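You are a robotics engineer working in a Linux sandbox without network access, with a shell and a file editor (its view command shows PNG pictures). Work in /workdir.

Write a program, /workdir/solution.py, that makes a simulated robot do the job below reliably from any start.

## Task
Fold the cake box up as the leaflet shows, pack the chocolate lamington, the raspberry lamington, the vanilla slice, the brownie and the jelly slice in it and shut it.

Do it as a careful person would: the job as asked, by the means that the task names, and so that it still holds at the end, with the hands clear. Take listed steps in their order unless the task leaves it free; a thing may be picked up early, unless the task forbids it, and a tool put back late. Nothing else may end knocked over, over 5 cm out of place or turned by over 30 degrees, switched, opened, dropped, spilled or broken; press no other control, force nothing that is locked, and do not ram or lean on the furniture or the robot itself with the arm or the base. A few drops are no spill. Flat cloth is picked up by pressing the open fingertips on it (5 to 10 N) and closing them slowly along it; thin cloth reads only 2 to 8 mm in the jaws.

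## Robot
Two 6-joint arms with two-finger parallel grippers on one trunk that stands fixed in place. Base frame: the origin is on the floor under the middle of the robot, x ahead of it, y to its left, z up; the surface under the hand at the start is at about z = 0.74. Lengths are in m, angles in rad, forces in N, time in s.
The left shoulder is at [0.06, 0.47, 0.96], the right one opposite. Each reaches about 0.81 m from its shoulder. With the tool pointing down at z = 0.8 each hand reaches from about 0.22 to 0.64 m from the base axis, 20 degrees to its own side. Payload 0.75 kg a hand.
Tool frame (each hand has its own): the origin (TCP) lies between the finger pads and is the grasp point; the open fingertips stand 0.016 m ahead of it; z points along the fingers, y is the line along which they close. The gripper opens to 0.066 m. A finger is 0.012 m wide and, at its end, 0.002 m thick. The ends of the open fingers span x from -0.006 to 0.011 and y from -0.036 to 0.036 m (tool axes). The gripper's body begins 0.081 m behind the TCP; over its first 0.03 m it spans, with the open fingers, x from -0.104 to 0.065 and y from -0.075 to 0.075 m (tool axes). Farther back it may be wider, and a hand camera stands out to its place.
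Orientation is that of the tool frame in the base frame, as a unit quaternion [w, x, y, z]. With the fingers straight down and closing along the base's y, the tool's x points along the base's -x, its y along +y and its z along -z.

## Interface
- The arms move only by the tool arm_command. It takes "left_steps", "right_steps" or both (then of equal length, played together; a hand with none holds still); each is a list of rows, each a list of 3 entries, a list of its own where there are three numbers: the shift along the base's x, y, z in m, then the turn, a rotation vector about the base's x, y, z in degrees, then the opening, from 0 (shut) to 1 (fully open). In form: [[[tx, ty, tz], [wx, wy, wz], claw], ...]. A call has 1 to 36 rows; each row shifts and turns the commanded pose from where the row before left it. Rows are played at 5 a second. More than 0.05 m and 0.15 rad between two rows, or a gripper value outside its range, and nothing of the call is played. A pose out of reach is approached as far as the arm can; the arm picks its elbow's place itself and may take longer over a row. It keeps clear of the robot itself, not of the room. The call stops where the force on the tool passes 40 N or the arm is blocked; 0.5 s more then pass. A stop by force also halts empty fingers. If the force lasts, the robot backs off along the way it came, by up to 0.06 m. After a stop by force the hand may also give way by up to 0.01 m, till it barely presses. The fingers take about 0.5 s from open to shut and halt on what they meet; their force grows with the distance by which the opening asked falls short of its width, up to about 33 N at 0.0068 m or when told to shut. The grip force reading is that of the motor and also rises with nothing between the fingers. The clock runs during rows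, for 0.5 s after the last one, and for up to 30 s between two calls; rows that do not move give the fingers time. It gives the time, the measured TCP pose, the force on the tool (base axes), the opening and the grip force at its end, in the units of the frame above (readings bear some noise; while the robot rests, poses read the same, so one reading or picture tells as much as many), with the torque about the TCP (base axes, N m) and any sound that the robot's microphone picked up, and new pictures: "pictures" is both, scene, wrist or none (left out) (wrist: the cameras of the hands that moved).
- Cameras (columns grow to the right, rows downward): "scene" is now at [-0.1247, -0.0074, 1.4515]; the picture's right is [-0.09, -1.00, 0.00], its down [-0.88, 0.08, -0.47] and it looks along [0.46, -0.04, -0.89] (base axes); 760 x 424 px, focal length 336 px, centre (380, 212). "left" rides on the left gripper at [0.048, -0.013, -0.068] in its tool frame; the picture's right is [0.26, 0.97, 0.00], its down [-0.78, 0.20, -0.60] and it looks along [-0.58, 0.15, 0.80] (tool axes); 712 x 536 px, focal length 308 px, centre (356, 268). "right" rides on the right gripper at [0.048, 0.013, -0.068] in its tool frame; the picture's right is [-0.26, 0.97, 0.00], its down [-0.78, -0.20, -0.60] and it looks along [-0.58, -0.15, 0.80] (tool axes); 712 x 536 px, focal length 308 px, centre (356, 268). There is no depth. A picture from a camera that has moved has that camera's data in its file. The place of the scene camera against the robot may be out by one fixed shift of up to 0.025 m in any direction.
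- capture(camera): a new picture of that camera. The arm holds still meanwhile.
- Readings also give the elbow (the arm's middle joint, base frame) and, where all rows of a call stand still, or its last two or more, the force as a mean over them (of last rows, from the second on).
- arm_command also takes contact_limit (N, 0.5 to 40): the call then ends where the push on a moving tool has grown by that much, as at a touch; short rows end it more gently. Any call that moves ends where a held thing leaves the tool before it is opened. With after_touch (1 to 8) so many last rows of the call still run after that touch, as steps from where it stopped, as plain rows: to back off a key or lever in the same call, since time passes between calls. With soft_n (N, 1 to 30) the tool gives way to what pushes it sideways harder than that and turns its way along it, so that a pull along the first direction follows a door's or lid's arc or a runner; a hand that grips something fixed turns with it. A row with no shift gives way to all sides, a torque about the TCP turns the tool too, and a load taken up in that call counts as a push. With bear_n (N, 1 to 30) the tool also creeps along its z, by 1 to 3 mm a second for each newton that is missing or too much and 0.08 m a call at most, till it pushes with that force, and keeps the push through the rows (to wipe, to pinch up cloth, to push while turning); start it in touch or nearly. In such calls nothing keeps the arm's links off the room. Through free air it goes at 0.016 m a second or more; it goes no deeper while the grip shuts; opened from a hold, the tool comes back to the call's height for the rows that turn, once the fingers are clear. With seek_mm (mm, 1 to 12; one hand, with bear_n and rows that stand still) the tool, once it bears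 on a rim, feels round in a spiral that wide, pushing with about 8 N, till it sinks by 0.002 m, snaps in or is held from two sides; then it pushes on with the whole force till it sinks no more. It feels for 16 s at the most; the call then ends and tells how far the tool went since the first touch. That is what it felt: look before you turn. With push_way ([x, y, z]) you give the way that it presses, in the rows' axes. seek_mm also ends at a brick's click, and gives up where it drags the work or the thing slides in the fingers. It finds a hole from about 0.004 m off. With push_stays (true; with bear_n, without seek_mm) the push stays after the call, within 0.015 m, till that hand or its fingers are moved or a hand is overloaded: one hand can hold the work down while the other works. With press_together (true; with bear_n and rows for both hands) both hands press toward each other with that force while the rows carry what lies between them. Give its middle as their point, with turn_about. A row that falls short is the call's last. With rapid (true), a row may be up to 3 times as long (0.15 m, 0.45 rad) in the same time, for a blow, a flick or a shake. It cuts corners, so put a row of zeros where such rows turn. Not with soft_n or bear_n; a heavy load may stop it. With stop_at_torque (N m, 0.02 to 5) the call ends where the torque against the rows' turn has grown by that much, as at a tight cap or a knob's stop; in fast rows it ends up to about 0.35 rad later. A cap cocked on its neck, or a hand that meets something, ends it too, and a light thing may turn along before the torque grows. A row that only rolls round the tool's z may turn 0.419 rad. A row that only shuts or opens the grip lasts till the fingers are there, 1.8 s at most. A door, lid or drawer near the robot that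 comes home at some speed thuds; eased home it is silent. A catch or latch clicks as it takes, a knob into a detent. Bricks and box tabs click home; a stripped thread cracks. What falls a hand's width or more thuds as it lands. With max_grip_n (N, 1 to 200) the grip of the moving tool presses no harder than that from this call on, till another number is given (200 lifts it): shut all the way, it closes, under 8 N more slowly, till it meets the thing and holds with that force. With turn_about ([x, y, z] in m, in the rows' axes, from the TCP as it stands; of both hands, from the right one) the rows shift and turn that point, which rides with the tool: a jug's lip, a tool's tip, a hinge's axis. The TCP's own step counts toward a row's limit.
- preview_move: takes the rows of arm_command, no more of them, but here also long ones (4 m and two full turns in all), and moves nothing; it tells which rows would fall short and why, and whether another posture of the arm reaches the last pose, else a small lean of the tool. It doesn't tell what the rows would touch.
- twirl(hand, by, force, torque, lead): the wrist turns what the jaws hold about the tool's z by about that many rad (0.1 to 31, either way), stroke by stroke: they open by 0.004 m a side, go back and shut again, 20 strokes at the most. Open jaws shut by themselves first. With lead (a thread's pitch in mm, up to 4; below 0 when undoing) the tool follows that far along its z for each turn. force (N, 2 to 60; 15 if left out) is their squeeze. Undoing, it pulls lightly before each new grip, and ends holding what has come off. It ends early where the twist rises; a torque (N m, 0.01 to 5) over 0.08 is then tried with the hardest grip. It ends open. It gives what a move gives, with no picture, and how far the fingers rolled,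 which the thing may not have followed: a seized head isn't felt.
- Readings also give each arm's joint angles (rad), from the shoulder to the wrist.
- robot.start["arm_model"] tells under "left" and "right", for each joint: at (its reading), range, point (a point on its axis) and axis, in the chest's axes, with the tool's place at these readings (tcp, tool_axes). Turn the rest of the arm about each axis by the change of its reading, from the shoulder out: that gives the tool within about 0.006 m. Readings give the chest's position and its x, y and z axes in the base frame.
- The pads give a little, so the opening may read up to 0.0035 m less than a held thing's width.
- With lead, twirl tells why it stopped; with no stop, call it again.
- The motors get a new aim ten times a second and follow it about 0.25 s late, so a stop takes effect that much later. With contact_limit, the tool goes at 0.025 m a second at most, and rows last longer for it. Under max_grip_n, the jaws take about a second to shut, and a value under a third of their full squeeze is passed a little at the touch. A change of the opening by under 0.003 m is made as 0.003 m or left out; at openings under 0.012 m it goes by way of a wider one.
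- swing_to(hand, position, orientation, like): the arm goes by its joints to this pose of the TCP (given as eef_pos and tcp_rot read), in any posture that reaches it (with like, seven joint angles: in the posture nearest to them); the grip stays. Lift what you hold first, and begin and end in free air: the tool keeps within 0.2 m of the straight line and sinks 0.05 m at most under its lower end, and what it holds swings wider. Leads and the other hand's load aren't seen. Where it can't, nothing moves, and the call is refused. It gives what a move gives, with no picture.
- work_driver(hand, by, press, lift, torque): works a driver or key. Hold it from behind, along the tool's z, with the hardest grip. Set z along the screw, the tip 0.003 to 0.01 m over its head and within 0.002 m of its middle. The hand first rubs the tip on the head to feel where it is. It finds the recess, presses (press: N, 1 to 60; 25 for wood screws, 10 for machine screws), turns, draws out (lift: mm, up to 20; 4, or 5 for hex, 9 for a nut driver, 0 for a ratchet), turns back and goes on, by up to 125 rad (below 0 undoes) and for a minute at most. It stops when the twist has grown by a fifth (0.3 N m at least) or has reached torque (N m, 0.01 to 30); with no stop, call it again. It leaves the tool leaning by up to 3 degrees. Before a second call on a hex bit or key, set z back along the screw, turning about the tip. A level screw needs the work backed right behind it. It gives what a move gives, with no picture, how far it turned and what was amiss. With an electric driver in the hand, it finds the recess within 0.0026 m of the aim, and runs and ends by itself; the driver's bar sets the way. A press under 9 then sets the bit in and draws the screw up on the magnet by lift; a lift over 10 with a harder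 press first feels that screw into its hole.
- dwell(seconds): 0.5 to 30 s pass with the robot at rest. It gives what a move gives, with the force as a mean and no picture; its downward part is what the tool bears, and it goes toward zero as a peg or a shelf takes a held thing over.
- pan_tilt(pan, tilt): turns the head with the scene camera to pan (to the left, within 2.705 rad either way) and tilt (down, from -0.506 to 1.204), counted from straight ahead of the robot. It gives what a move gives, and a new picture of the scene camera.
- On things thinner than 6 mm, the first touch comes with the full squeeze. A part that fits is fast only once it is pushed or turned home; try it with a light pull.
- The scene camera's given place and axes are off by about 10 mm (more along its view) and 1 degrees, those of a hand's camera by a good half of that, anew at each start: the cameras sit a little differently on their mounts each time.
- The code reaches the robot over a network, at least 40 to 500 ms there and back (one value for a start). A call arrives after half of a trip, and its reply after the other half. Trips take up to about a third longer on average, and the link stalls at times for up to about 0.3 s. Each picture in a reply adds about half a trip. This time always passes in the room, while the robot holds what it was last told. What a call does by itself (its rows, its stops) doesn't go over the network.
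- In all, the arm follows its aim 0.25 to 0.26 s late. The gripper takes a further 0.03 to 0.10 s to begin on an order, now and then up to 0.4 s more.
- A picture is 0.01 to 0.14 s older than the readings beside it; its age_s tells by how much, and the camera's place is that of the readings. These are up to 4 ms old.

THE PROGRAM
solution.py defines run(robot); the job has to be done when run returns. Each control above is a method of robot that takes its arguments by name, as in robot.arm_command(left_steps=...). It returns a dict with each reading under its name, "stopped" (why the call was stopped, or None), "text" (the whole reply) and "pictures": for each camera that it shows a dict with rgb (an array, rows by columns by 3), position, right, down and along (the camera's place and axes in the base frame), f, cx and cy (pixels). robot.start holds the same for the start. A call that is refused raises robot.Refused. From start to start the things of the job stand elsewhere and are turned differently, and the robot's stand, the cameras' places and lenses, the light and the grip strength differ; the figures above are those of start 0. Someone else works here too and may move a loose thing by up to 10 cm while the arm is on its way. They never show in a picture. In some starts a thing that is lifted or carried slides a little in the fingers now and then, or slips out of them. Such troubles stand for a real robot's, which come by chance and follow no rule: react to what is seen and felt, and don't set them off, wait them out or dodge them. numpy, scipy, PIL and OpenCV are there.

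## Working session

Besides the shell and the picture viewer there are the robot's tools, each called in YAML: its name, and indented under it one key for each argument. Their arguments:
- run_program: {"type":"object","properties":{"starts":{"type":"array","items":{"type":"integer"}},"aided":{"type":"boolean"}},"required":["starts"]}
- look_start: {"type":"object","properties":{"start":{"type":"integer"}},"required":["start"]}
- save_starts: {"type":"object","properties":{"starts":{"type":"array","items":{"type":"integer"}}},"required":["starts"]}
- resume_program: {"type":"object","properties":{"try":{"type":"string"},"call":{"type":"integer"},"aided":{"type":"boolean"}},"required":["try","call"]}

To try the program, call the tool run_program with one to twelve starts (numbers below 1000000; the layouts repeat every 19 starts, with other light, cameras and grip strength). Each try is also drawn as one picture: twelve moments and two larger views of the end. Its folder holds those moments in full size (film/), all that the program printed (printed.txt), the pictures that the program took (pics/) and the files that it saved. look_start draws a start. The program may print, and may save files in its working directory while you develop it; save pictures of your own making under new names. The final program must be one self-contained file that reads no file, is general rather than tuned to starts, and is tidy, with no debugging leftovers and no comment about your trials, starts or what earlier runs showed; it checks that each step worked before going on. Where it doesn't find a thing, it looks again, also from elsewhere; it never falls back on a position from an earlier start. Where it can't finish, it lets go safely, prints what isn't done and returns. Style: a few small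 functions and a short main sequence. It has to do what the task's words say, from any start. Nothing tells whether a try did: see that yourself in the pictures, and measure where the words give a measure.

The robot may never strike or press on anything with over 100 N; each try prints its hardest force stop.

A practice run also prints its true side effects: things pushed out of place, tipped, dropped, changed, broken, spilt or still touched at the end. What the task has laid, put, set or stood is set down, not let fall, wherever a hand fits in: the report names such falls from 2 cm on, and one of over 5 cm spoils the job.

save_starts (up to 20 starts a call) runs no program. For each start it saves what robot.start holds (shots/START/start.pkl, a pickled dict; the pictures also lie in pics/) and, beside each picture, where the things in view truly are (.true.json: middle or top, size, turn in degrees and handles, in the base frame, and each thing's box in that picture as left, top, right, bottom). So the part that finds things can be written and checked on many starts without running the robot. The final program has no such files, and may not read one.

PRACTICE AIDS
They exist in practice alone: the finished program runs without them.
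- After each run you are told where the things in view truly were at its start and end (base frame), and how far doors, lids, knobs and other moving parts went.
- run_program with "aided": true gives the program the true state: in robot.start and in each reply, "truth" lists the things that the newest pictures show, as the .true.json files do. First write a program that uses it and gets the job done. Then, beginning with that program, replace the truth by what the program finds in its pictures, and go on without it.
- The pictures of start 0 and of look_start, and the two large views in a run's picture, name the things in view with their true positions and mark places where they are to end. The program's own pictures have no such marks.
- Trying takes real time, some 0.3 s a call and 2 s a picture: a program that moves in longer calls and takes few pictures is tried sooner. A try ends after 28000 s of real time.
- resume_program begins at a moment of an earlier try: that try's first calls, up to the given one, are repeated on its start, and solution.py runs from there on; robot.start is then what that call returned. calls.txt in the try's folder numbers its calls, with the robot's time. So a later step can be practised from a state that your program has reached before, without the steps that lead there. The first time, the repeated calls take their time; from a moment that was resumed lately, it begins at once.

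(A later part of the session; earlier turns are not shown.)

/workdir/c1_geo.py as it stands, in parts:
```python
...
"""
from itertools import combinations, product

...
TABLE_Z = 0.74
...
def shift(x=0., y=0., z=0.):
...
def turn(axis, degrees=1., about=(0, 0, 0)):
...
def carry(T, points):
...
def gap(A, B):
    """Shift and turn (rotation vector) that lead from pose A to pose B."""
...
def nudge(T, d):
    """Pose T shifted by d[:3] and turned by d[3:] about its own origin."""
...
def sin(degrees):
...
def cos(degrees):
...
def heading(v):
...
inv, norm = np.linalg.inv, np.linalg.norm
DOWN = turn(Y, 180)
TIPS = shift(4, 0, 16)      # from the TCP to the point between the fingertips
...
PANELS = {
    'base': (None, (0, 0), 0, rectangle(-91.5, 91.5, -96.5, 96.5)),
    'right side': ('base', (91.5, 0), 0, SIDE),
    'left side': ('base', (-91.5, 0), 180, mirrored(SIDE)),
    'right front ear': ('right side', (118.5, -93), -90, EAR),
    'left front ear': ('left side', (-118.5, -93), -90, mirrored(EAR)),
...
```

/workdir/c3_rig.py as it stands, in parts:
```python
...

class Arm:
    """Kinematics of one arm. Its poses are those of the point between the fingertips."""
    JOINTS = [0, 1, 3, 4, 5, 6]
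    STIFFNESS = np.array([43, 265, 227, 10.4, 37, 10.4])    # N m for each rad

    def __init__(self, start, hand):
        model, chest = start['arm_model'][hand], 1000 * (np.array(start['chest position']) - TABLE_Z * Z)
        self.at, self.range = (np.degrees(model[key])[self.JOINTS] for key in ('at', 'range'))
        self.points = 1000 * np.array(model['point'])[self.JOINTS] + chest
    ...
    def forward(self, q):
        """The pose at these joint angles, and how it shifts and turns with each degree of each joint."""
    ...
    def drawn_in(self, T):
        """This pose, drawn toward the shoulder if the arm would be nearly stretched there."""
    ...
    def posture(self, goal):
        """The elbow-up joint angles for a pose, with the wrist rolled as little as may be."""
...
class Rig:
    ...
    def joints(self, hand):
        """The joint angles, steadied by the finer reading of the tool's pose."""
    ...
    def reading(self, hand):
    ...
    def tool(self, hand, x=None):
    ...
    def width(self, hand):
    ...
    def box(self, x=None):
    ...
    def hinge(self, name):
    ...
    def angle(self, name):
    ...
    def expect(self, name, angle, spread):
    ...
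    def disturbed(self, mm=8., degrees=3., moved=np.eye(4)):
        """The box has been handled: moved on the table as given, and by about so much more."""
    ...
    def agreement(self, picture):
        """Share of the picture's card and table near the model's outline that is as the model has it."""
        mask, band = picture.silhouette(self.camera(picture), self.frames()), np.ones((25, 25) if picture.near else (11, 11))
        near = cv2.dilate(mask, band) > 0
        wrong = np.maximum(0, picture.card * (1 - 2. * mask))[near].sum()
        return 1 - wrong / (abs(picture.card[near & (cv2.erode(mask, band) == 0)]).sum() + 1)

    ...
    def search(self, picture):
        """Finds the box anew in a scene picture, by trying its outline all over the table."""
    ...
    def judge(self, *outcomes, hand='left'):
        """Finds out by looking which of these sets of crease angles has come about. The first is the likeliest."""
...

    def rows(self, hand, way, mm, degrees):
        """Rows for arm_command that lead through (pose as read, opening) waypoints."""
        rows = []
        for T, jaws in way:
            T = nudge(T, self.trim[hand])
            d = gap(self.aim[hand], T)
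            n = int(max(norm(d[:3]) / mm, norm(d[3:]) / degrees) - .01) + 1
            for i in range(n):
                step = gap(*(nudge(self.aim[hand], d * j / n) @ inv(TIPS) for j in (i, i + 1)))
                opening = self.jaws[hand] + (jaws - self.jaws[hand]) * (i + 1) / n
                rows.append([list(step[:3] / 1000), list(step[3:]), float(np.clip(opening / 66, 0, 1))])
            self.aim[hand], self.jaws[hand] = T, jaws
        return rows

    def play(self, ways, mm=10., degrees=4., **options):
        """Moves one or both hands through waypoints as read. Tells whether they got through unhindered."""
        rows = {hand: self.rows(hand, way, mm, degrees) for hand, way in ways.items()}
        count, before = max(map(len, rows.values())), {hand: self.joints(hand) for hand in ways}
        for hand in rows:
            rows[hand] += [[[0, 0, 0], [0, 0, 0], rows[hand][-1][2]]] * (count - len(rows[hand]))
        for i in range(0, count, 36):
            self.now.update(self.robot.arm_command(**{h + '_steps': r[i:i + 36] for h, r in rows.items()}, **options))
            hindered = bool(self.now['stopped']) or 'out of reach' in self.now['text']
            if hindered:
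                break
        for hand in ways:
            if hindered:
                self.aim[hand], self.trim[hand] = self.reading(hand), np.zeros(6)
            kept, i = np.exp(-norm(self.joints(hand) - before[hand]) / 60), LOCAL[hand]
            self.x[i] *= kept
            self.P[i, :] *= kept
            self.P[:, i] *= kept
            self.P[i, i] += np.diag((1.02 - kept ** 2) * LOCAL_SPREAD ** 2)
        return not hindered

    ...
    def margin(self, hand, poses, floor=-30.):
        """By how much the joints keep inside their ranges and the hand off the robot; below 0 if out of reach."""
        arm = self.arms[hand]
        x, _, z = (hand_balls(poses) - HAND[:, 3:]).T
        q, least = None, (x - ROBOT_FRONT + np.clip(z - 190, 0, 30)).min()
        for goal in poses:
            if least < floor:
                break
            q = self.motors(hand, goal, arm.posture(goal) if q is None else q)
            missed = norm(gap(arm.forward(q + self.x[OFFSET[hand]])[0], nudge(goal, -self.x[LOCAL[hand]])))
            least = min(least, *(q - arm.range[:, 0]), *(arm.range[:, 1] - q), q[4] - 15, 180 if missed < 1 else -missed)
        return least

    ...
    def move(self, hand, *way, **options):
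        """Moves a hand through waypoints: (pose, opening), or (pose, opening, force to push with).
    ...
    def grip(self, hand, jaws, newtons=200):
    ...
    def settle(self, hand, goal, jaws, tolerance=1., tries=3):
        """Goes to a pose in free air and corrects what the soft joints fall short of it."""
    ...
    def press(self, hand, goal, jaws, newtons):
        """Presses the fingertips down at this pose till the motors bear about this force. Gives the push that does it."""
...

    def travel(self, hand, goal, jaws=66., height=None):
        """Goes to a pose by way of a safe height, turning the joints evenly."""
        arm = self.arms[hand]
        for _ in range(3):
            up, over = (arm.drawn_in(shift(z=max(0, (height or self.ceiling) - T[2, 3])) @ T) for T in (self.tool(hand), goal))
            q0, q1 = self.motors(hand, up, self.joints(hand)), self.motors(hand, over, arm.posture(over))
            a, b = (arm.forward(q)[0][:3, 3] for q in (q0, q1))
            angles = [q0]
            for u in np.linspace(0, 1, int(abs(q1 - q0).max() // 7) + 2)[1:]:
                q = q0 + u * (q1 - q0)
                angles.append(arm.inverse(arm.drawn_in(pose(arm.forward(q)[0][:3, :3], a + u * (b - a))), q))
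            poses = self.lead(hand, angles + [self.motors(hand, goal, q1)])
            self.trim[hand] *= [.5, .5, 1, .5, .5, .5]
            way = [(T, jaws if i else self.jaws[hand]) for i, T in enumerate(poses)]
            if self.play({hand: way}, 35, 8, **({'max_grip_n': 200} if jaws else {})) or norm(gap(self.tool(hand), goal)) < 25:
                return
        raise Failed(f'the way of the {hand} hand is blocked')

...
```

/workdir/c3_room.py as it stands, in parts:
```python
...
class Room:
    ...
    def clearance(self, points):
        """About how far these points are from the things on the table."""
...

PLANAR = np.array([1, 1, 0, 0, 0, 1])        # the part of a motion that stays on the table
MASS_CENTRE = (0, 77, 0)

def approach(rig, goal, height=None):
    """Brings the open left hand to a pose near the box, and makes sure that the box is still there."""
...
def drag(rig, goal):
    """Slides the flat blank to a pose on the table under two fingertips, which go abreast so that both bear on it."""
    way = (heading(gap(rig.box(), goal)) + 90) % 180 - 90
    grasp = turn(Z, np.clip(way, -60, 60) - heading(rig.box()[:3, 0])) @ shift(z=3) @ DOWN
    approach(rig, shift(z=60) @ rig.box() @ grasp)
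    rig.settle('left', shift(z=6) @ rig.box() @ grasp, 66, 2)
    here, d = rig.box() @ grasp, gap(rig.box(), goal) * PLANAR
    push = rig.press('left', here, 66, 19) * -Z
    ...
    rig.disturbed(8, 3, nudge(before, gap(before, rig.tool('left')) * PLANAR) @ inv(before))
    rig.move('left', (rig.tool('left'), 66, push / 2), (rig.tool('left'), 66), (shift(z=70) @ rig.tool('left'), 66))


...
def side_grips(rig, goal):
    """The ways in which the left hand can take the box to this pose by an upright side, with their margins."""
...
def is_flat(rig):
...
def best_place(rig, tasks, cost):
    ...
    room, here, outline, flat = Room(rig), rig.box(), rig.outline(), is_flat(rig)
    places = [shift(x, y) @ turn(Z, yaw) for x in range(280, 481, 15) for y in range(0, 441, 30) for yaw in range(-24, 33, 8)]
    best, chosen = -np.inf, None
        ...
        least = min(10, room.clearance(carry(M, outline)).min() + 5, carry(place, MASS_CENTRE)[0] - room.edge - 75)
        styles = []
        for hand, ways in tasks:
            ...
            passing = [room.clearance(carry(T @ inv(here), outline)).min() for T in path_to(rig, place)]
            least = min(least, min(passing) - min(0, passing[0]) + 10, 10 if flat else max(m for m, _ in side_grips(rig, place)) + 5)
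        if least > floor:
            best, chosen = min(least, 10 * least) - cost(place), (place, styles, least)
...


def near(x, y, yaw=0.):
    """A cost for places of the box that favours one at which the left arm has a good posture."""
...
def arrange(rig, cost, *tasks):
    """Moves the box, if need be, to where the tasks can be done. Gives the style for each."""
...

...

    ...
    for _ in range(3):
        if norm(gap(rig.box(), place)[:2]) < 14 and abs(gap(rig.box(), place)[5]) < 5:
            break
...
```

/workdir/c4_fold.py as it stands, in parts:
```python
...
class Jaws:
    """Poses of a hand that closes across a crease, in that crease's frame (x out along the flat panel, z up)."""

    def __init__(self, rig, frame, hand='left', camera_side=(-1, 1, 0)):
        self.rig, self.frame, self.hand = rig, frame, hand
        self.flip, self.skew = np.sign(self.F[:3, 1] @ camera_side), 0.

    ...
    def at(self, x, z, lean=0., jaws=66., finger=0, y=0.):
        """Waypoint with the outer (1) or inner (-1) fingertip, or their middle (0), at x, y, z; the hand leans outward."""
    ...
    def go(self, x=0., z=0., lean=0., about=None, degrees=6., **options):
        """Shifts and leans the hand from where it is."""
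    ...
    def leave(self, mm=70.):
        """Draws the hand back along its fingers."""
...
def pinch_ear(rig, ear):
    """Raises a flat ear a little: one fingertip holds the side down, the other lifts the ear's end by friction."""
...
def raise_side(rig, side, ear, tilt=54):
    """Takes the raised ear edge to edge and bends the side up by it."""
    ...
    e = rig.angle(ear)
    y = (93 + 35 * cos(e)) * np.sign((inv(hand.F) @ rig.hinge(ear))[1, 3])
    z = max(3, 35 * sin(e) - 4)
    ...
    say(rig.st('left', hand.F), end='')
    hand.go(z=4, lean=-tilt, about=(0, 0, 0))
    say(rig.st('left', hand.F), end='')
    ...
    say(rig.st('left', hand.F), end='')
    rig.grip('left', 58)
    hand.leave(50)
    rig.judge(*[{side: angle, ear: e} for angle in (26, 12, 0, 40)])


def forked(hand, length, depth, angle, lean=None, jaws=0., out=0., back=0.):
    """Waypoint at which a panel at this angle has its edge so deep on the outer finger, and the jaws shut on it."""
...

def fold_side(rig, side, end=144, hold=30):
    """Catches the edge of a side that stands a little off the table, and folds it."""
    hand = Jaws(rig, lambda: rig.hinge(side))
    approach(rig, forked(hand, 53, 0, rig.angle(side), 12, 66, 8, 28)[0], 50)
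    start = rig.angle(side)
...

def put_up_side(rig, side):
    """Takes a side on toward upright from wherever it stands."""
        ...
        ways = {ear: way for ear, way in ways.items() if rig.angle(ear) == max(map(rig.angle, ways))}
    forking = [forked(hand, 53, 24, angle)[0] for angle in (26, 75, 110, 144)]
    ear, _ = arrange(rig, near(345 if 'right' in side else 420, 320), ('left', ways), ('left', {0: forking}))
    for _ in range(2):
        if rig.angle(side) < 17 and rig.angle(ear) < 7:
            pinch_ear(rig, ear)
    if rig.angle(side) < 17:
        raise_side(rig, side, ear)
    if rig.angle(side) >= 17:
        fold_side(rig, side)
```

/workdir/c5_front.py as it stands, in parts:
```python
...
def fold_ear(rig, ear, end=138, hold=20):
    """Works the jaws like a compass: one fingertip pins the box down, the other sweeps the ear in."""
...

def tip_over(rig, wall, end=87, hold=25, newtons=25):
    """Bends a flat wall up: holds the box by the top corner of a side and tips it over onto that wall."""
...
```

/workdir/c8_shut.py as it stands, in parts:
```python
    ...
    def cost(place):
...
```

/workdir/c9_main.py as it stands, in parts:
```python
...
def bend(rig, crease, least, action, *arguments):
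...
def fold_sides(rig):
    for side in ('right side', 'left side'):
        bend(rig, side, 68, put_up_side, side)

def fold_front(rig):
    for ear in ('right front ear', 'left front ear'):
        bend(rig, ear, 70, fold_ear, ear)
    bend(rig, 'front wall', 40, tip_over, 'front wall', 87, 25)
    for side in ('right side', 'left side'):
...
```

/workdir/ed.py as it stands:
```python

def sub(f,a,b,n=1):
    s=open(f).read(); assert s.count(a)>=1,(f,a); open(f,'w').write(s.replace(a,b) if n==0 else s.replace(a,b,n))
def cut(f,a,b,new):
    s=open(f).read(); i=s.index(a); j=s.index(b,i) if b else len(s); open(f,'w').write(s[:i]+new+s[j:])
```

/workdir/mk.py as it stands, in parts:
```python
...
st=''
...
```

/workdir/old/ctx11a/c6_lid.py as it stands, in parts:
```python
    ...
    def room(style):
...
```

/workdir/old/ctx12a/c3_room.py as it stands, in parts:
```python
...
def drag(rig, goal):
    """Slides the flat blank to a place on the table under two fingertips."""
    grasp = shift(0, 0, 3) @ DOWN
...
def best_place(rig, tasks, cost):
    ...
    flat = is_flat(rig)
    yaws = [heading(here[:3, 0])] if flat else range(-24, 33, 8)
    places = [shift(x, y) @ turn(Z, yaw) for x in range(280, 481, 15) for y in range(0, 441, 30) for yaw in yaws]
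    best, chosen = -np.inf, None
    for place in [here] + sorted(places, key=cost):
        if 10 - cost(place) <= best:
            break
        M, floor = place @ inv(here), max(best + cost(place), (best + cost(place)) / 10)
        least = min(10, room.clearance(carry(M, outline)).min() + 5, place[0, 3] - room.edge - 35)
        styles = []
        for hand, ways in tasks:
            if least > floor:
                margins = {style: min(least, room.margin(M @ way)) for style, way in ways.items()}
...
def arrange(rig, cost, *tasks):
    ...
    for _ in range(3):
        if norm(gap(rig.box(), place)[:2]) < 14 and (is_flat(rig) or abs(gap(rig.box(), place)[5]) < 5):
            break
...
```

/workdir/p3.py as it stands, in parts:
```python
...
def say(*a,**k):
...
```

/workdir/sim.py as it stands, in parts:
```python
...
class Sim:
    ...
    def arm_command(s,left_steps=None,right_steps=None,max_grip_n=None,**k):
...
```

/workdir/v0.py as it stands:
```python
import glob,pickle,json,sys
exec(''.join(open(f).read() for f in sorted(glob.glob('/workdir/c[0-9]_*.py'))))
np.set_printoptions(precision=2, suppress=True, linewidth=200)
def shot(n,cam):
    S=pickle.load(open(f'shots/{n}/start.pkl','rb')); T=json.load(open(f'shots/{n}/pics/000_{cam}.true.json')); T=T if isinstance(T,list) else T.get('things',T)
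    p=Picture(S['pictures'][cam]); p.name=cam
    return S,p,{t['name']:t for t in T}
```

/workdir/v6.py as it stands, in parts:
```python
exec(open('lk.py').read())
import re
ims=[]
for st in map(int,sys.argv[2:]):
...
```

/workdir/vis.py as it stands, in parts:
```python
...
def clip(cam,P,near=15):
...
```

```bash
cd /workdir; cat p0.py p3.py
```

```text
exec(open('sim.py').read()); exec(open('v0.py').read())
import time
LEVEL=1
def say(*a,level=1,**k):
    if level<=LEVEL: print(*a,**k)
DONE=dict(RS=88,LS=88,RFE=90,LFE=90,FW=90,WT=90,IW=90,RBE=88,LBE=88,BW=26,FL=100,RW=98,LW=98)
def layout(n,box=None,sets=DONE):
    S,p,T=shot(n,'scene')
    class R: start=S
    rig=Rig(R); rig.views=[p]
    # a picture without the hands: paint the robot as table, except next to the leaflet
    p.colour=p.colour.copy(); d=cv2.dilate((p.colour[...,2]<-.6).astype(np.uint8),np.ones((7,7))); d[int(p.project(p.given,np.array([270.,0,0]))[0][1]):]=0
    p.colour=np.dstack([(cv2.inpaint(np.clip(128+60*p.colour[...,i],0,255).astype(np.uint8),d,3,cv2.INPAINT_TELEA)-128.)/60 for i in range(3)])
    p0=shot(n,'scene')[1]
    c=np.mean([1000*np.array(T[k]['centre'][:2])-find(p0,p.given,k,shift(450,-100,10),330)[:2,3] for k in SLOTS],0); rig.x[LOCAL['scene']][:2]=c
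    for k in LOOKS: rig.places[k]=find(p0,rig.camera(p),k,shift(450,-100,10*(k!='board')),330)
    b=T['cake box']; rig.x[BOX][[0,1,5]]=box or (*(1000*np.array(b['centre'][:2])),b['yaw'])
    rig.x[ANGLES]=[sets.get(SHORT[c],0) for c in CREASES]; rig.A=lambda:''; rig.look=lambda *a:None
    return rig
def shove(rig,T): rig.x[BOX][[0,1,5]]=*T[:2,3],heading(T[:3,0])
drag=shove
exec(open('p0.py').read())
class Stop(Exception): pass
def approach(*a,**k): raise Stop
take=approach
def go(f,*a):
    t=time.time()
    try: f(rig,*a)
    except Stop: pass
    rig.cpu=max(rig.cpu,time.time()-t)
def say(*a,**k):
    if a[0]=='arrange': print(f'{a[3][0]:.0f},{a[3][1]:.0f},{a[4]}' if norm(a[1]-a[3])>1 else '=',str(a[5]).replace(' ','').replace("'",'').replace('ear','').replace('right','').replace('left','')+a[6],end=' ')
def S(**k):
    for c in CREASES:
        if SHORT[c] in k: rig.x[ANGLES][CREASES.index(c)]=k[SHORT[c]]
for n in map(int,sys.argv[1:]):
    rig=layout(n,None,{}); rig.cpu=0; print(n,end=': ')
    S0,p,T=shot(n,'scene'); b=rig.x[BOX][[0,1,5]].copy(); rig.x[BOX][[0,1,5]]=420,250,0; keep=rig.x.copy(),rig.P.copy(); rig.search(p); print((rig.x[BOX][[0,1,5]]-b).round(),'%.2f'%rig.agreement(p),end=' '); rig.x,rig.P=keep; rig.x[BOX][[0,1,5]]=b
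    go(put_up_side,'right side'); S(RS=82); go(put_up_side,'left side'); S(LS=82); print('|',end='')
    go(fold_ear,'right front ear'); S(RFE=83); go(fold_ear,'left front ear'); S(LFE=83); print('|',end='')
    go(tip_over,'front wall'); S(FW=50); go(crease_top); S(FW=90,WT=79,IW=101,RS=90,LS=90); print('|',end='')
    go(fold_ear,'right back ear'); S(RBE=83); go(fold_ear,'left back ear'); S(LBE=83); go(tip_over,'back wall',84); S(BW=26); print('|',end='')
    go(fold_flap,'right lid wing'); S(RW=95); go(fold_flap,'lid flap'); S(FL=66); go(fold_flap,'left lid wing'); print('%.0fs'%rig.cpu)
```

```bash
cd /workdir; for s in 1 10 15 3 17 18; do echo "== $s"; python3 stp.py 60 $s lock 0 | sed 's/ b-\?[0-9]*,-\?[0-9]*,\(-\?[0-9]*\) y-\?[0-9]*/ z\1/g' | cut -c1-2300; done
```

```text
== 1
lock_front () 476 ¦lock [481](1,-172,106 w66 g0 F4,-2,-3 z0 FW=53 WT=40) [482](2,-142,98 w66 g0 F4,-3,0 z-1 FW=56 WT=56 IW=4) [483](3,-122,89 w66 g0 F2,-1,4 z-1 LS=84 RFE=85 LFE=86 FW=70 WT=58) [484](3,-104,81 w66 g0 F-1,-0,3 z-1 RFE=88 LFE=88 FW=81) [485](2,-87,75 w66 g0 F-1,1,4 z-1 RFE=97 LFE=92 FW=88) [486](2,-68,69 w66 g0 F-1,-1,4 z-1 RFE=102 LFE=97 FW=91 WT=61 IW=7) [487](2,-51,65 w66 g0 F0,-1,3 z-1 RS=83 WT=62) [488](1,-43,49 w62 g0 F-1,-0,9 z-1 RS=86 LS=86 WT=70 IW=23) [489](-0,-35,57 w62 g0 F3,-3,-2 z-1 RFE=94 LFE=95 WT=65 IW=15) [490](-0,-37,43 w59 g1 F3,-1,6 z-1 RS=88 LS=88 RFE=90 LFE=90 FW=86 WT=85 IW=20) [491](-3,-35,51 w62 g0 F-0,1,-2 z-1 FW=88 WT=76 IW=14) [492](-2,-40,39 w59 g1 F0,1,5 z-1 FW=85 WT=89 IW=22) [493](-2,-44,33 w54 g2 F1,1,8 z-1 WT=87 IW=38) [494](-4,-51,27 w44 g1 F1,1,6 z-1 RS=90 FW=88 WT=96 IW=41) [495](-4,-58,22 w33 g1 F2,-1,6 z-1 LS=90 IW=50) [496] stopped in row 3 (left hand): the held thing left the tool; the commanded pose is now the measured one ¦ [497](-3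,-66,21 w20 g28 F-9,3,11 z-1 WT=93 IW=69) [498](-1,-73,20 w20 g33 F5,0,7 z-1 WT=91 IW=71) [499](-1,-73,20 w20 g33 F6,1,6 z-1) [501](-5,-79,19 w18 g28 F1,-1,2 z-1 FW=90 WT=79 IW=86) [503](-6,-80,19 w10 g12 F-1,0,1 z-1 RS=88 LS=88 WT=69 IW=108) [504] heard: click, click ¦ [504](-6,-81,18 w10 g33 F4,-4,6 z-1 WT=80 IW=101)judge 495: ¦ <509 s0.93 l0.99 b7,2 y1 RBE=-6~-5 LBE=-10~-8 BW=-0~4 LID=-0~-5> ¦
== 10
lock_front () 276 ¦lock [280](-0,-171,104 w66 g0 F-2,1,-2 z0 RFE=82 FW=52) [281](2,-140,92 w65 g0 F3,-1,1 z0 FW=54 WT=62 IW=5) [282](2,-122,88 w66 g0 F0,-1,2 z-1 RFE=84 FW=66) [283](2,-103,82 w66 g0 F-2,-1,2 z-1 RFE=87 LFE=87 FW=78) [284](1,-87,76 w65 g0 F-1,0,3 z-1 RFE=93 LFE=90 FW=85) [285](2,-69,70 w66 g0 F-0,-0,4 z-1 RFE=98 LFE=95 FW=88 IW=8) [286](2,-52,66 w66 g0 F0,-1,4 z-1 RFE=100 LFE=97 FW=90) [287](1,-43,48 w62 g0 F-0,0,6 z-1 RS=86 LS=85 RFE=102 WT=67 IW=24) [288](2,-37,59 w60 g0 F1,-1,-2 z0 RFE=93 LFE=93 WT=64 IW=14) [289](0,-40,44 w60 g1 F3,0,6 z-1 RS=88 LS=88 RFE=89 LFE=89 FW=84 WT=80 IW=23) [290](-0,-38,54 w60 g0 F-1,0,-2 z0 WT=73 IW=16) [291](-0,-41,42 w60 g1 F2,0,6 z-1 FW=82 WT=85 IW=23) [292](-2,-45,36 w54 g2 F2,1,8 z-1 RS=90 LS=90 WT=81 IW=39) [293](-3,-52,29 w44 g1 F2,1,5 z-1 FW=85 WT=75 IW=58) [294](-4,-58,23 w31 g1 F2,-0,3 z0 FW=88 WT=89 IW=56) [295](-4,-65,22 w20 g6 F1,1,6 z-1 WT=94 IW=66) [296](-3,-71,22 w20 g31 F3,1,7 z-1) [297](-3,-71,22 w20 g32 F2,1,9 z-1 IW=68) [299](-5,-76,21 w18 g31 F0,-1,5 z-1 FW=90 WT=84 IW=80) [301](-6,-77,21 w17 g29 F1,1,4 z-1 WT=80 IW=86) [303](-6,-77,21 w14 g33 F1,-1,4 z-1 WT=72 IW=98) [305](-6,-78,21 w8 g31 F1,-1,2 z0 WT=71 IW=109) [306] heard: click, click ¦ [306](-6,-79,20 w10 g33 F5,-4,7 z-1 WT=80 IW=101)judge 465: ¦ <311 s0.97 l0.99 b1,8 y0 RBE=-6~-4 LBE=-8~-7> ¦
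== 15
lock_front () 289 ¦lock [293](-1,-184,102 w66 g0 F-5,3,0 z0 LFE=79 FW=46 WT=41) [294](2,-153,90 w65 g0 F4,-4,0 z0 FW=43 WT=66 IW=6) [295](2,-132,86 w65 g0 F5,-5,-1 z-1 RFE=81 LFE=82 FW=58) [296](3,-113,81 w65 g0 F1,-1,4 z-1 LS=80 RFE=85 LFE=85 FW=70) [297](3,-93,74 w65 g0 F1,-1,4 z-1 RFE=94 LFE=93 FW=82) [298](3,-71,67 w66 g0 F0,-1,4 z0 RS=81 LS=82 RFE=105 LFE=104 FW=90) [299](3,-52,64 w66 g0 F1,-1,4 z-1 FW=92) [300](2,-45,50 w61 g0 F-3,0,12 z-1 RS=84 LS=84 WT=56 IW=36) [301](2,-36,57 w61 g0 F4,-5,-2 z0 RFE=94 LFE=94 FW=89 WT=61 IW=23) [302](0,-39,41 w62 g1 F1,2,5 z-1 RS=87 LS=87 RFE=90 LFE=90 FW=86 WT=74 IW=36) [303](-1,-38,50 w61 g0 F1,-1,-3 z-1 WT=69 IW=26) [304](0,-41,39 w59 g1 F3,1,7 z-1 FW=84 WT=76 IW=38) [305](-1,-46,32 w54 g2 F1,0,5 z-1 RS=90 LS=90 FW=86 WT=86) [306](-3,-53,26 w44 g1 F2,1,5 z-1 FW=88 WT=90 IW=43) [307](-3,-58,20 w33 g1 F3,-1,3 z-1 WT=96 IW=48) [308](-4,-69,20 w22 g4 F3,-3,-3 z0 IW=64) [309](-2,-75,22 w21 g29 F5,-1,-0 z1 WT=94 IW=68) [310](-2,-75,22 w21 g29 F5,-1,-0 z1) [312](-2,-76,22 w19 g32 F2,-2,4 z-1 FW=90 WT=85 IW=78) [314](-2,-75,22 w17 g33 F1,0,5 z-1 WT=79 IW=88) [316](-3,-76,22 w9 g20 F2,-2,1 z0 WT=72 IW=109) [317] heard: click, click ¦ [317](-2,-78,23 w10 g33 F4,-1,4 z0 WT=79 IW=101)judge 365: ¦ <322 s0.97 l0.98 b-2,3 y0 RBE=-7~-5 LBE=-8~-6 LID=0~-4 RW=0~4> ¦
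== 3
lock_front () 280 ¦lock [285](2,-169,105 w66 g0 F4,-3,-3 z0 LFE=81 FW=52 WT=39) [286](3,-139,95 w66 g0 F4,-3,0 z0 RS=79 LS=81 FW=54 WT=58 IW=5) [287](3,-120,89 w66 g0 F1,-2,2 z0 RFE=84 LFE=84 FW=67) [288](2,-101,81 w66 g0 F-3,1,2 z-1 RFE=88 LFE=87 FW=80) [289](4,-86,77 w66 g0 F1,-1,3 z-1 RFE=95 LFE=94 FW=86) [290](4,-68,70 w66 g0 F1,-2,4 z-1 RFE=105 LFE=103 FW=92) [291](3,-50,66 w66 g0 F1,-1,4 z-1 RS=81 IW=7) [292](2,-43,51 w62 g0 F-4,2,11 z-1 RS=84 LS=83 WT=56 IW=33) [293](2,-34,53 w59 g0 F2,-1,-2 z-1 RFE=101 LFE=101 WT=61 IW=24) [294](2,-39,45 w59 g1 F2,1,7 z-1 RS=86 LS=86 RFE=94 LFE=94 FW=86 WT=69 IW=35) [295](-2,-35,48 w62 g0 F-0,-0,-1 z-1 FW=89 IW=25) [296](2,-40,43 w60 g2 F1,1,7 z-1 RFE=89 LFE=89 FW=85 WT=73 IW=34) [297](-0,-46,34 w54 g1 F3,1,6 z-1 RS=88 LS=88 FW=87 WT=84 IW=38) [298](-2,-52,29 w44 g2 F1,1,5 z-1 WT=93) [299](-2,-59,23 w33 g1 F3,1,5 z-1 RS=90 LS=90 WT=97 IW=49) [300] stopped in row 2 (left hand): the held thing left the tool; the commanded pose is now the measured one ¦ [301](-2,-65,22 w20 g21 F1,-0,12 z-1 FW=89 IW=64) [302](0,-71,22 w20 g24 F2,2,13 z-1) [303](0,-71,21 w20 g24 F2,3,13 z-1) [305](-4,-79,20 w20 g22 F0,-0,6 z-1 WT=90 IW=73) [307](-5,-79,20 w19 g24 F-0,0,3 z0 WT=87 IW=77) [309](-6,-79,20 w19 g24 F0,-2,6 z-1 WT=85 IW=79) [311](-6,-79,20 w18 g21 F1,-0,4 z-1 WT=82 IW=84) [313](-6,-80,14 w25 g3 F4,-4,1 z-1 FW=90 IW=81) [314] stopped in row 5 (left hand): the held thing left the tool; the commanded pose is now the measured one ¦ [314](-9,-75,15 w24 g2 F-2,1,-0 z0 FW=88 IW=76) [315](-9,-79,13 w26 g13 F5,-3,1 z0 RFE=92 LFE=92 FW=90 WT=79 IW=87)judge 335:56,52,56 194:79,79,100 246:57,54,73 302:57,58,39 171:53,42,-4 ¦ <320 s0.98 l0.99 b4,-5 y-1 RS=84~82 LS=84~86 RFE=83~83 LFE=83~86 FW=53~56 WT=55~52 IW=56~56> ¦
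== 17
lock_front () 287 ¦lock [292](1,-170,103 w66 g0 F2,-2,-1 z0 RFE=78 FW=51 WT=39) [293](4,-141,94 w66 g0 F3,-3,2 z0 FW=53 WT=58 IW=6) [294](3,-123,87 w66 g0 F0,-1,4 z-1 RFE=82 LFE=84 FW=66 WT=60) [295](3,-105,81 w66 g0 F0,-1,3 z0 RFE=86 LFE=87 FW=78) [296](2,-87,75 w66 g0 F-0,-0,3 z-1 RFE=98 LFE=94 FW=86 WT=58) [297](3,-70,69 w66 g0 F1,-2,4 z-1 RS=79 RFE=106 LFE=102 FW=92) [298](3,-52,65 w66 g0 F1,-1,3 z-1 IW=7) [299](2,-44,49 w62 g1 F-4,2,13 z-1 RS=84 LS=84 WT=56 IW=37) [300](2,-36,56 w59 g0 F5,-4,-2 z-1 RFE=94 LFE=95 FW=90 WT=58 IW=23) [301](2,-39,43 w59 g1 F3,0,7 z0 RS=86 LS=86 RFE=89 LFE=89 FW=85 WT=70 IW=38) [302](-2,-37,51 w59 g0 F2,-2,-2 z-1 WT=65 IW=27) [303](-0,-40,41 w59 g2 F1,1,7 z-1 WT=68 IW=43) [304](-2,-45,32 w54 g2 F3,1,6 z-1 RS=88 LS=88 FW=87 WT=81) [305](-3,-52,27 w44 g1 F1,-0,6 z-1 WT=90 IW=46) [306](-3,-56,21 w33 g1 F3,0,4 z-1 WT=95 IW=52) [307](-4,-69,21 w21 g5 F5,-3,-3 z0 RS=90 LS=90 FW=89 IW=64) [308](-4,-76,23 w20 g30 F5,-2,0 z1 IW=66) [309](-4,-76,24 w20 g30 F5,-1,1 z1) [311](-4,-76,24 w18 g30 F-2,1,2 z0 WT=87 IW=76) [313](-3,-76,24 w16 g32 F0,0,4 z-1 WT=78 IW=89) [315](-3,-76,24 w15 g30 F3,-2,5 z-1) [317](-3,-75,24 w13 g29 F0,-1,2 z0 LS=88 FW=90 WT=71 IW=100) [319] stopped in row 3 (left hand): the held thing left the tool; the commanded pose is now the measured one ¦ [319](-3,-80,22 w20 g5 F-2,0,2 z-1 FW=89 WT=79 IW=89) [320](-4,-78,24 w19 g2 F-5,3,2 z0 IW=84) [321] stopped in row 3 (left hand): the held thing left the tool; the commanded pose is now the measured one ¦ [321](-4,-80,19 w19 g2 F-3,2,0 z-1 WT=81)judge 302:56,51,56 175:79,78,100 290:58,50,66 280:57,56,37 167:50,41,-5 ¦ <326 s0.98 l0.99 b-3,3 y1 RS=86~83 LS=84~88 RFE=85~82 LFE=83~85 RBE=-9~-5 FW=52~56 WT=53~51 IW=56~56> ¦
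== 18
lock_front () 352 ¦lock [357](-0,-170,101 w66 g0 F-0,-0,-1 z0 FW=52) [358](3,-141,92 w66 g0 F4,-3,-1 z-1 LS=81 FW=56 WT=58 IW=5) [359](2,-121,86 w66 g0 F2,-1,1 z0 RFE=84 LFE=84 FW=68 WT=60) [360](2,-102,80 w66 g0 F1,-2,4 z-1 RFE=90 LFE=88 FW=81) [361](3,-84,73 w66 g0 F-2,1,4 z-1 RFE=101 LFE=98 FW=88) [362](4,-66,68 w66 g0 F-1,-1,5 z-1 RS=81 RFE=106 LFE=103 FW=92 IW=7) [363](4,-48,64 w66 g0 F1,-2,3 z-1) [364](3,-42,49 w62 g1 F-0,-2,16 z-1 RS=84 LS=84 WT=58 IW=35) [365](1,-34,54 w61 g0 F-0,-1,-2 z-1 RFE=97 LFE=97 WT=61 IW=22) [366](3,-37,41 w62 g1 F1,2,6 z-1 RS=87 LS=87 RFE=90 LFE=90 FW=86 WT=75 IW=35) [367](1,-35,51 w61 g0 F2,-1,-2 z0 WT=70 IW=24) [368](0,-38,38 w59 g1 F2,2,6 z0 WT=76 IW=39) [369](-1,-44,30 w53 g1 F2,1,6 z-1 RS=89 LS=89 WT=89) [370](-2,-49,25 w44 g1 F2,1,6 z-1 FW=88 IW=53) [371](-2,-56,21 w31 g2 F3,-0,6 z-1 WT=94) [372](-1,-63,19 w22 g5 F3,2,10 z-1 WT=96 IW=64) [373](-1,-72,19 w22 g22 F4,1,3 z-1) [374](-1,-72,19 w22 g22 F5,0,3 z-1) [376](-3,-77,19 w21 g21 F3,-2,0 z-1 WT=92 IW=70) [378](-3,-77,19 w20 g21 F4,-2,1 z-1 WT=89 IW=74) [380](-3,-77,19 w19 g20 F4,-2,1 z0 WT=85 IW=80) [382](-3,-77,19 w18 g19 F5,-3,-1 z-1 WT=83 IW=82) [384](-4,-78,18 w25 g2 F5,-1,-0 z0 WT=81) [385] stopped in row 1 (left hand): the held thing left the tool; the commanded pose is now the measured one ¦ [385](-4,-77,18 w23 g4 F1,-1,0 z0 WT=83) [386](-0,-82,23 w28 g13 F1,-2,6 z-1 FW=90 WT=72 IW=98)judge 235:54,54,57 27:93,79,100 176:73,61,81 182:51,51,34 180:47,55,0 ¦ <391 s0.96 l0.99 b5,8 y0 RS=84~84 LS=85~87 RFE=83~80 LFE=84~82 LBE=-2~7 FW=53~54 WT=54~54 IW=58~57 BW=-0~4 LID=0~-4 RW=1~4> ¦
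```

```bash
cd /workdir; cat > e1.py <<'EOF'
from ed import *
sub('c1_geo.py','from itertools','import re\nfrom itertools')
cut('c3_rig.py','    def rows(self','            kept, i =','''    def rows(self, hand, way, mm, degrees):
        """The aim and the opening before and after each row, on a way through (pose as read, opening) waypoints."""
        rows = [(self.aim[hand], self.jaws[hand])]
        for T, jaws in way:
            last, was = rows[-1]
            d = gap(last, nudge(T, self.trim[hand]))
            n = int(max(norm(d[:3]) / mm, norm(d[3:]) / degrees) - .01) + 1
            rows += [(nudge(last, u * d), was + u * (jaws - was)) for u in np.arange(1, n + 1) / n]
        return rows

    def play(self, ways, mm=10., degrees=4., **options):
        """Moves one or both hands through waypoints as read. Tells whether they got through unhindered."""
        rows = {hand: self.rows(hand, way, mm, degrees) for hand, way in ways.items()}
        count, before = max(map(len, rows.values())), {hand: self.joints(hand) for hand in ways}
        rows = {hand: r + r[-1:] * (count - len(r)) for hand, r in rows.items()}
        for first in range(0, count - 1, 36):
            self.now.update(self.robot.arm_command(**{h + '_steps': steps(r[first:first + 37]) for h, r in rows.items()}, **options))
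            short = re.search(r'out of reach.*?row (\\d+).*?short by ([\\d.]+) m and ([\\d.]+) rad', self.now['text'])
            hindered = bool(self.now['stopped']) or 'out of reach' in self.now['text']
            if hindered:
                break
        for hand in ways:
            self.aim[hand], self.jaws[hand] = rows[hand][-1]
            if short and not self.now['stopped']:
                asked = rows[hand][first + int(short[1])][0]
                d, most = gap(asked, self.reading(hand)).reshape(2, 3), (1000 * float(short[2]), np.degrees(float(short[3])))
                self.aim[hand] = nudge(asked, (d.T * np.minimum(1, most / (norm(d, axis=1) + 1e-9))).T.ravel())
            elif hindered:
                self.aim[hand], self.trim[hand] = self.reading(hand), np.zeros(6)
''')
sub('c3_rig.py','''class Arm:''','''def steps(rows):
    """What arm_command takes to lead through these poses and openings."""
    moves = [gap(a[0] @ inv(TIPS), b[0] @ inv(TIPS)) for a, b in zip(rows, rows[1:])]
    return [[list(d[:3] / 1000), list(d[3:]), float(np.clip(jaws / 66, 0, 1))] for d, (_, jaws) in zip(moves, rows[1:])]


class Arm:''')
sub('c3_rig.py','''        arm = self.arms[hand]
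        for _ in range(3):
            up, over''','''        arm = self.arms[hand]
        for _ in range(3):
            if self.joints(hand)[4] < 12:
                self.unwind(hand)
            up, over''')
sub('c3_rig.py','''    def travel(self''','''    def unwind(self, hand):
        """Lifts a hand whose wrist is straight or bent back, and swings it by its joints into the usual posture."""
        arm, q = self.arms[hand], self.joints(hand)
        self.play({hand: [(arm.forward(q - u * np.array([0, 20, 10, 0, 0, 0]))[0], self.jaws[hand]) for u in np.linspace(0, 1, 6)]}, 30, 8)
        goal = arm.drawn_in(shift(*self.reading(hand)[:2, 3], self.ceiling + 100) @ DOWN)
        T, like = goal @ inv(TIPS), np.insert(np.radians(arm.posture(goal)), 2, 0)
        self.now.update(self.robot.swing_to(hand=hand, position=list(T[:3, 3] / 1000 + TABLE_Z * Z), like=list(like),
                                            orientation=list(np.roll(Rotation.from_matrix(T[:3, :3]).as_quat(), 1))))
        self.aim[hand], self.trim[hand] = goal, np.zeros(6)

    def travel(self''')
sub('c3_rig.py',"== 0)]).sum() + 1)","== 0)]).sum() + (10000 if picture.near else 1500))")
# planner
cut('c3_room.py','    places = [shift','        styles = []','''    yaws = [heading(here[:3, 0])] if flat else range(-24, 33, 8)
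    places = [shift(x, y) @ turn(Z, yaw) for x in range(280, 481, 15) for y in range(0, 441, 15 if flat else 30) for yaw in yaws]
    best, chosen = -np.inf, None
    for place in [here] + sorted(places, key=cost):
        if 10 - cost(place) <= best:
            break
        M, floor = place @ inv(here), max(best + cost(place), (best + cost(place)) / 10)
        least = min(10, room.clearance(carry(M, outline)).min() + 5, carry(place, MASS_CENTRE)[0] - room.edge - 75)
        if least < 0 and place is not here:
            continue
''')
sub('c3_room.py','''            least = min(least, min(passing) - min(0, passing[0]) + 10, 10 if flat else max(m for m, _ in side_grips(rig, place)) + 5)
''','''            way = min(min(passing) - min(0, passing[0]) + 10, 10 if flat else max(m for m, _ in side_grips(rig, place)) + 5)
            least = min(least, way) if way >= 0 else -np.inf
''')
sub('c3_room.py','''PLANAR = np.array([1, 1, 0, 0, 0, 1])        # the part of a motion that stays on the table
''','')
cut('c3_room.py','    here, d = rig.box() @ grasp','    rig.move(\'left\', (rig.tool(\'left\'), 66, push / 2)','''    here, d = rig.box() @ grasp, gap(rig.box(), goal)[:2]
    push = rig.press('left', here, 66, 19) * -Z
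    before, extra = rig.tool('left'), np.zeros(2)
    say(rig.st('left'), end='')
    for shares in (np.linspace(.1, 1, 10), [1], [1]):
        rig.move('left', *[(shift(*u * d + extra) @ here, 66, push) for u in shares])
        moved = gap(before, rig.tool('left'))[:2]
        extra += np.clip(d - moved, -25, 25)
        say(rig.st('left'), end='')
    rig.disturbed(8, 3, shift(*moved))
''')
sub('c3_room.py',"Slides the flat blank to a pose on the table","Slides the flat blank to a place on the table")
sub('c3_room.py',"< 14 and abs(gap(rig.box(), place)[5]) < 5:","< 14 and (is_flat(rig) or abs(gap(rig.box(), place)[5]) < 5):")
# sides
cut('c4_fold.py','    y = (93 + 35','    hand.go(z=4, lean=-tilt','''    y = (93 + 38 * cos(e)) * np.sign((inv(hand.F) @ rig.hinge(ear))[1, 3])
    approach(rig, hand.at(27, 45, y=y)[0], 50)
    rig.settle('left', *hand.at(27, 21, y=y))
    for z in max(5.5, 38 * sin(e) - 2.5) - np.array([0, 1.5, 3]):
        rig.settle('left', *hand.at(27, z, y=y), .7)
        say('edge', rig.st('left', hand.F), end='')
        rig.grip('left', 0, 25)
        say(rig.st('left', hand.F), end='')
        if rig.width('left') > 40:
            break
        rig.move('left', hand.at(27, z + 12, jaws=0, y=y), hand.at(27, z + 12, y=y))
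    else:
        return rig.judge(*[{ear: angle} for angle in (0, 7, 14)])
''')
sub('c4_fold.py','''    rig.grip('left', 58)
    hand.leave(50)
    rig.judge(*[{side: angle, ear: e} for angle in (26, 12, 0, 40)])''','''    held = rig.width('left') > 40
    rig.grip('left', 58)
    hand.leave(50)
    rig.expect(side, 26, 1)
    rig.judge(*[{}] if held else [{side: angle, ear: e} for angle in (26, 12, 0, 40)])''')
sub('c4_fold.py','''def fold_side(rig, side, end=144, hold=30):
    """Catches the edge of a side that stands a little off the table, and folds it."""
    hand = Jaws(rig, lambda: rig.hinge(side))
''','''def fold_side(rig, side, skew, end=144, hold=30):
    """Catches the edge of a side that stands a little off the table, and folds it."""
    hand = Jaws(rig, lambda: rig.hinge(side), skew=skew)
''')
sub('c4_fold.py','''hand='left', camera_side=(-1, 1, 0)):''','''hand='left', camera_side=(-1, 1, 0), skew=0.):''')
sub('c4_fold.py','''@ camera_side), 0.''','''@ camera_side), skew''')
cut('c4_fold.py','    forking = [forked','    for _ in range(2):','''    forking = {skew: [forked(Jaws(rig, hand.frame, skew=skew), 53, 24, angle)[0] for angle in (26, 75, 100, 112, 124, 134, 144)]
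               for skew in (0, 10, -10, 18, -18)}
    tasks = [('left', forking)] + [('left', ways)] * (rig.angle(side) < 17)
    skew, *ear = arrange(rig, near(345 if 'right' in side else 420, 320, heading(rig.box()[:3, 0])), *tasks)
''')
sub('c4_fold.py','''    for _ in range(2):
        if rig.angle(side) < 17 and rig.angle(ear) < 7:
            pinch_ear(rig, ear)
    if rig.angle(side) < 17:
        raise_side(rig, side, ear)
    if rig.angle(side) >= 17:
        fold_side(rig, side)''','''    for _ in range(2):
        if ear and rig.angle(*ear) < 7:
            pinch_ear(rig, *ear)
    if ear and rig.angle(*ear) >= 6:
        raise_side(rig, side, *ear)
    if rig.angle(side) >= 17:
        fold_side(rig, side, skew)''')
sub('c9_main.py','bend(rig, side, 68, put_up_side, side)','bend(rig, side, 77, put_up_side, side)')
sub('c9_main.py','''        bend(rig, ear, 70, fold_ear, ear)
    bend(rig, 'front wall\'''','''        bend(rig, ear, 70, put_in_ear, ear)
    bend(rig, 'front wall\'''')
sub('c5_front.py','''def tip_over(''','''def put_in_ear(rig, ear):
    """Folds a front ear, after folding its side again if that has sagged."""
    side = PANELS[ear][0]
    if rig.angle(side) < 73 and rig.angle(ear) < 25:
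        put_up_side(rig, side)
    fold_ear(rig, ear)


def tip_over(''')
EOF
python3 e1.py; python3 mk.py; cat v0.py | head -5; python3 p3.py $(seq 0 18)
```

```text
import glob,pickle,json,sys
exec(''.join(open(f).read() for f in sorted(glob.glob('/workdir/c[0-9]_*.py'))))
np.set_printoptions(precision=2, suppress=True, linewidth=200)
def shot(n,cam):
    S=pickle.load(open(f'shots/{n}/start.pkl','rb')); T=json.load(open(f'shots/{n}/pics/000_{cam}.true.json')); T=T if isinstance(T,list) else T.get('things',T)
0: [-1. -4.  0.] 0.99 Traceback (most recent call last):
  File "/workdir/p3.py", line 18, in <module>
    go(put_up_side,'right side'); S(RS=82); go(put_up_side,'left side'); S(LS=82); print('|',end='')
    ~~^^^^^^^^^^^^^^^^^^^^^^^^^^
  File "/workdir/p3.py", line 7, in go
    try: f(rig,*a)
         ~^^^^^^^^
  File "<string>", line 1103, in put_up_side
TypeError: can't multiply sequence by non-int of type 'numpy.bool'
```

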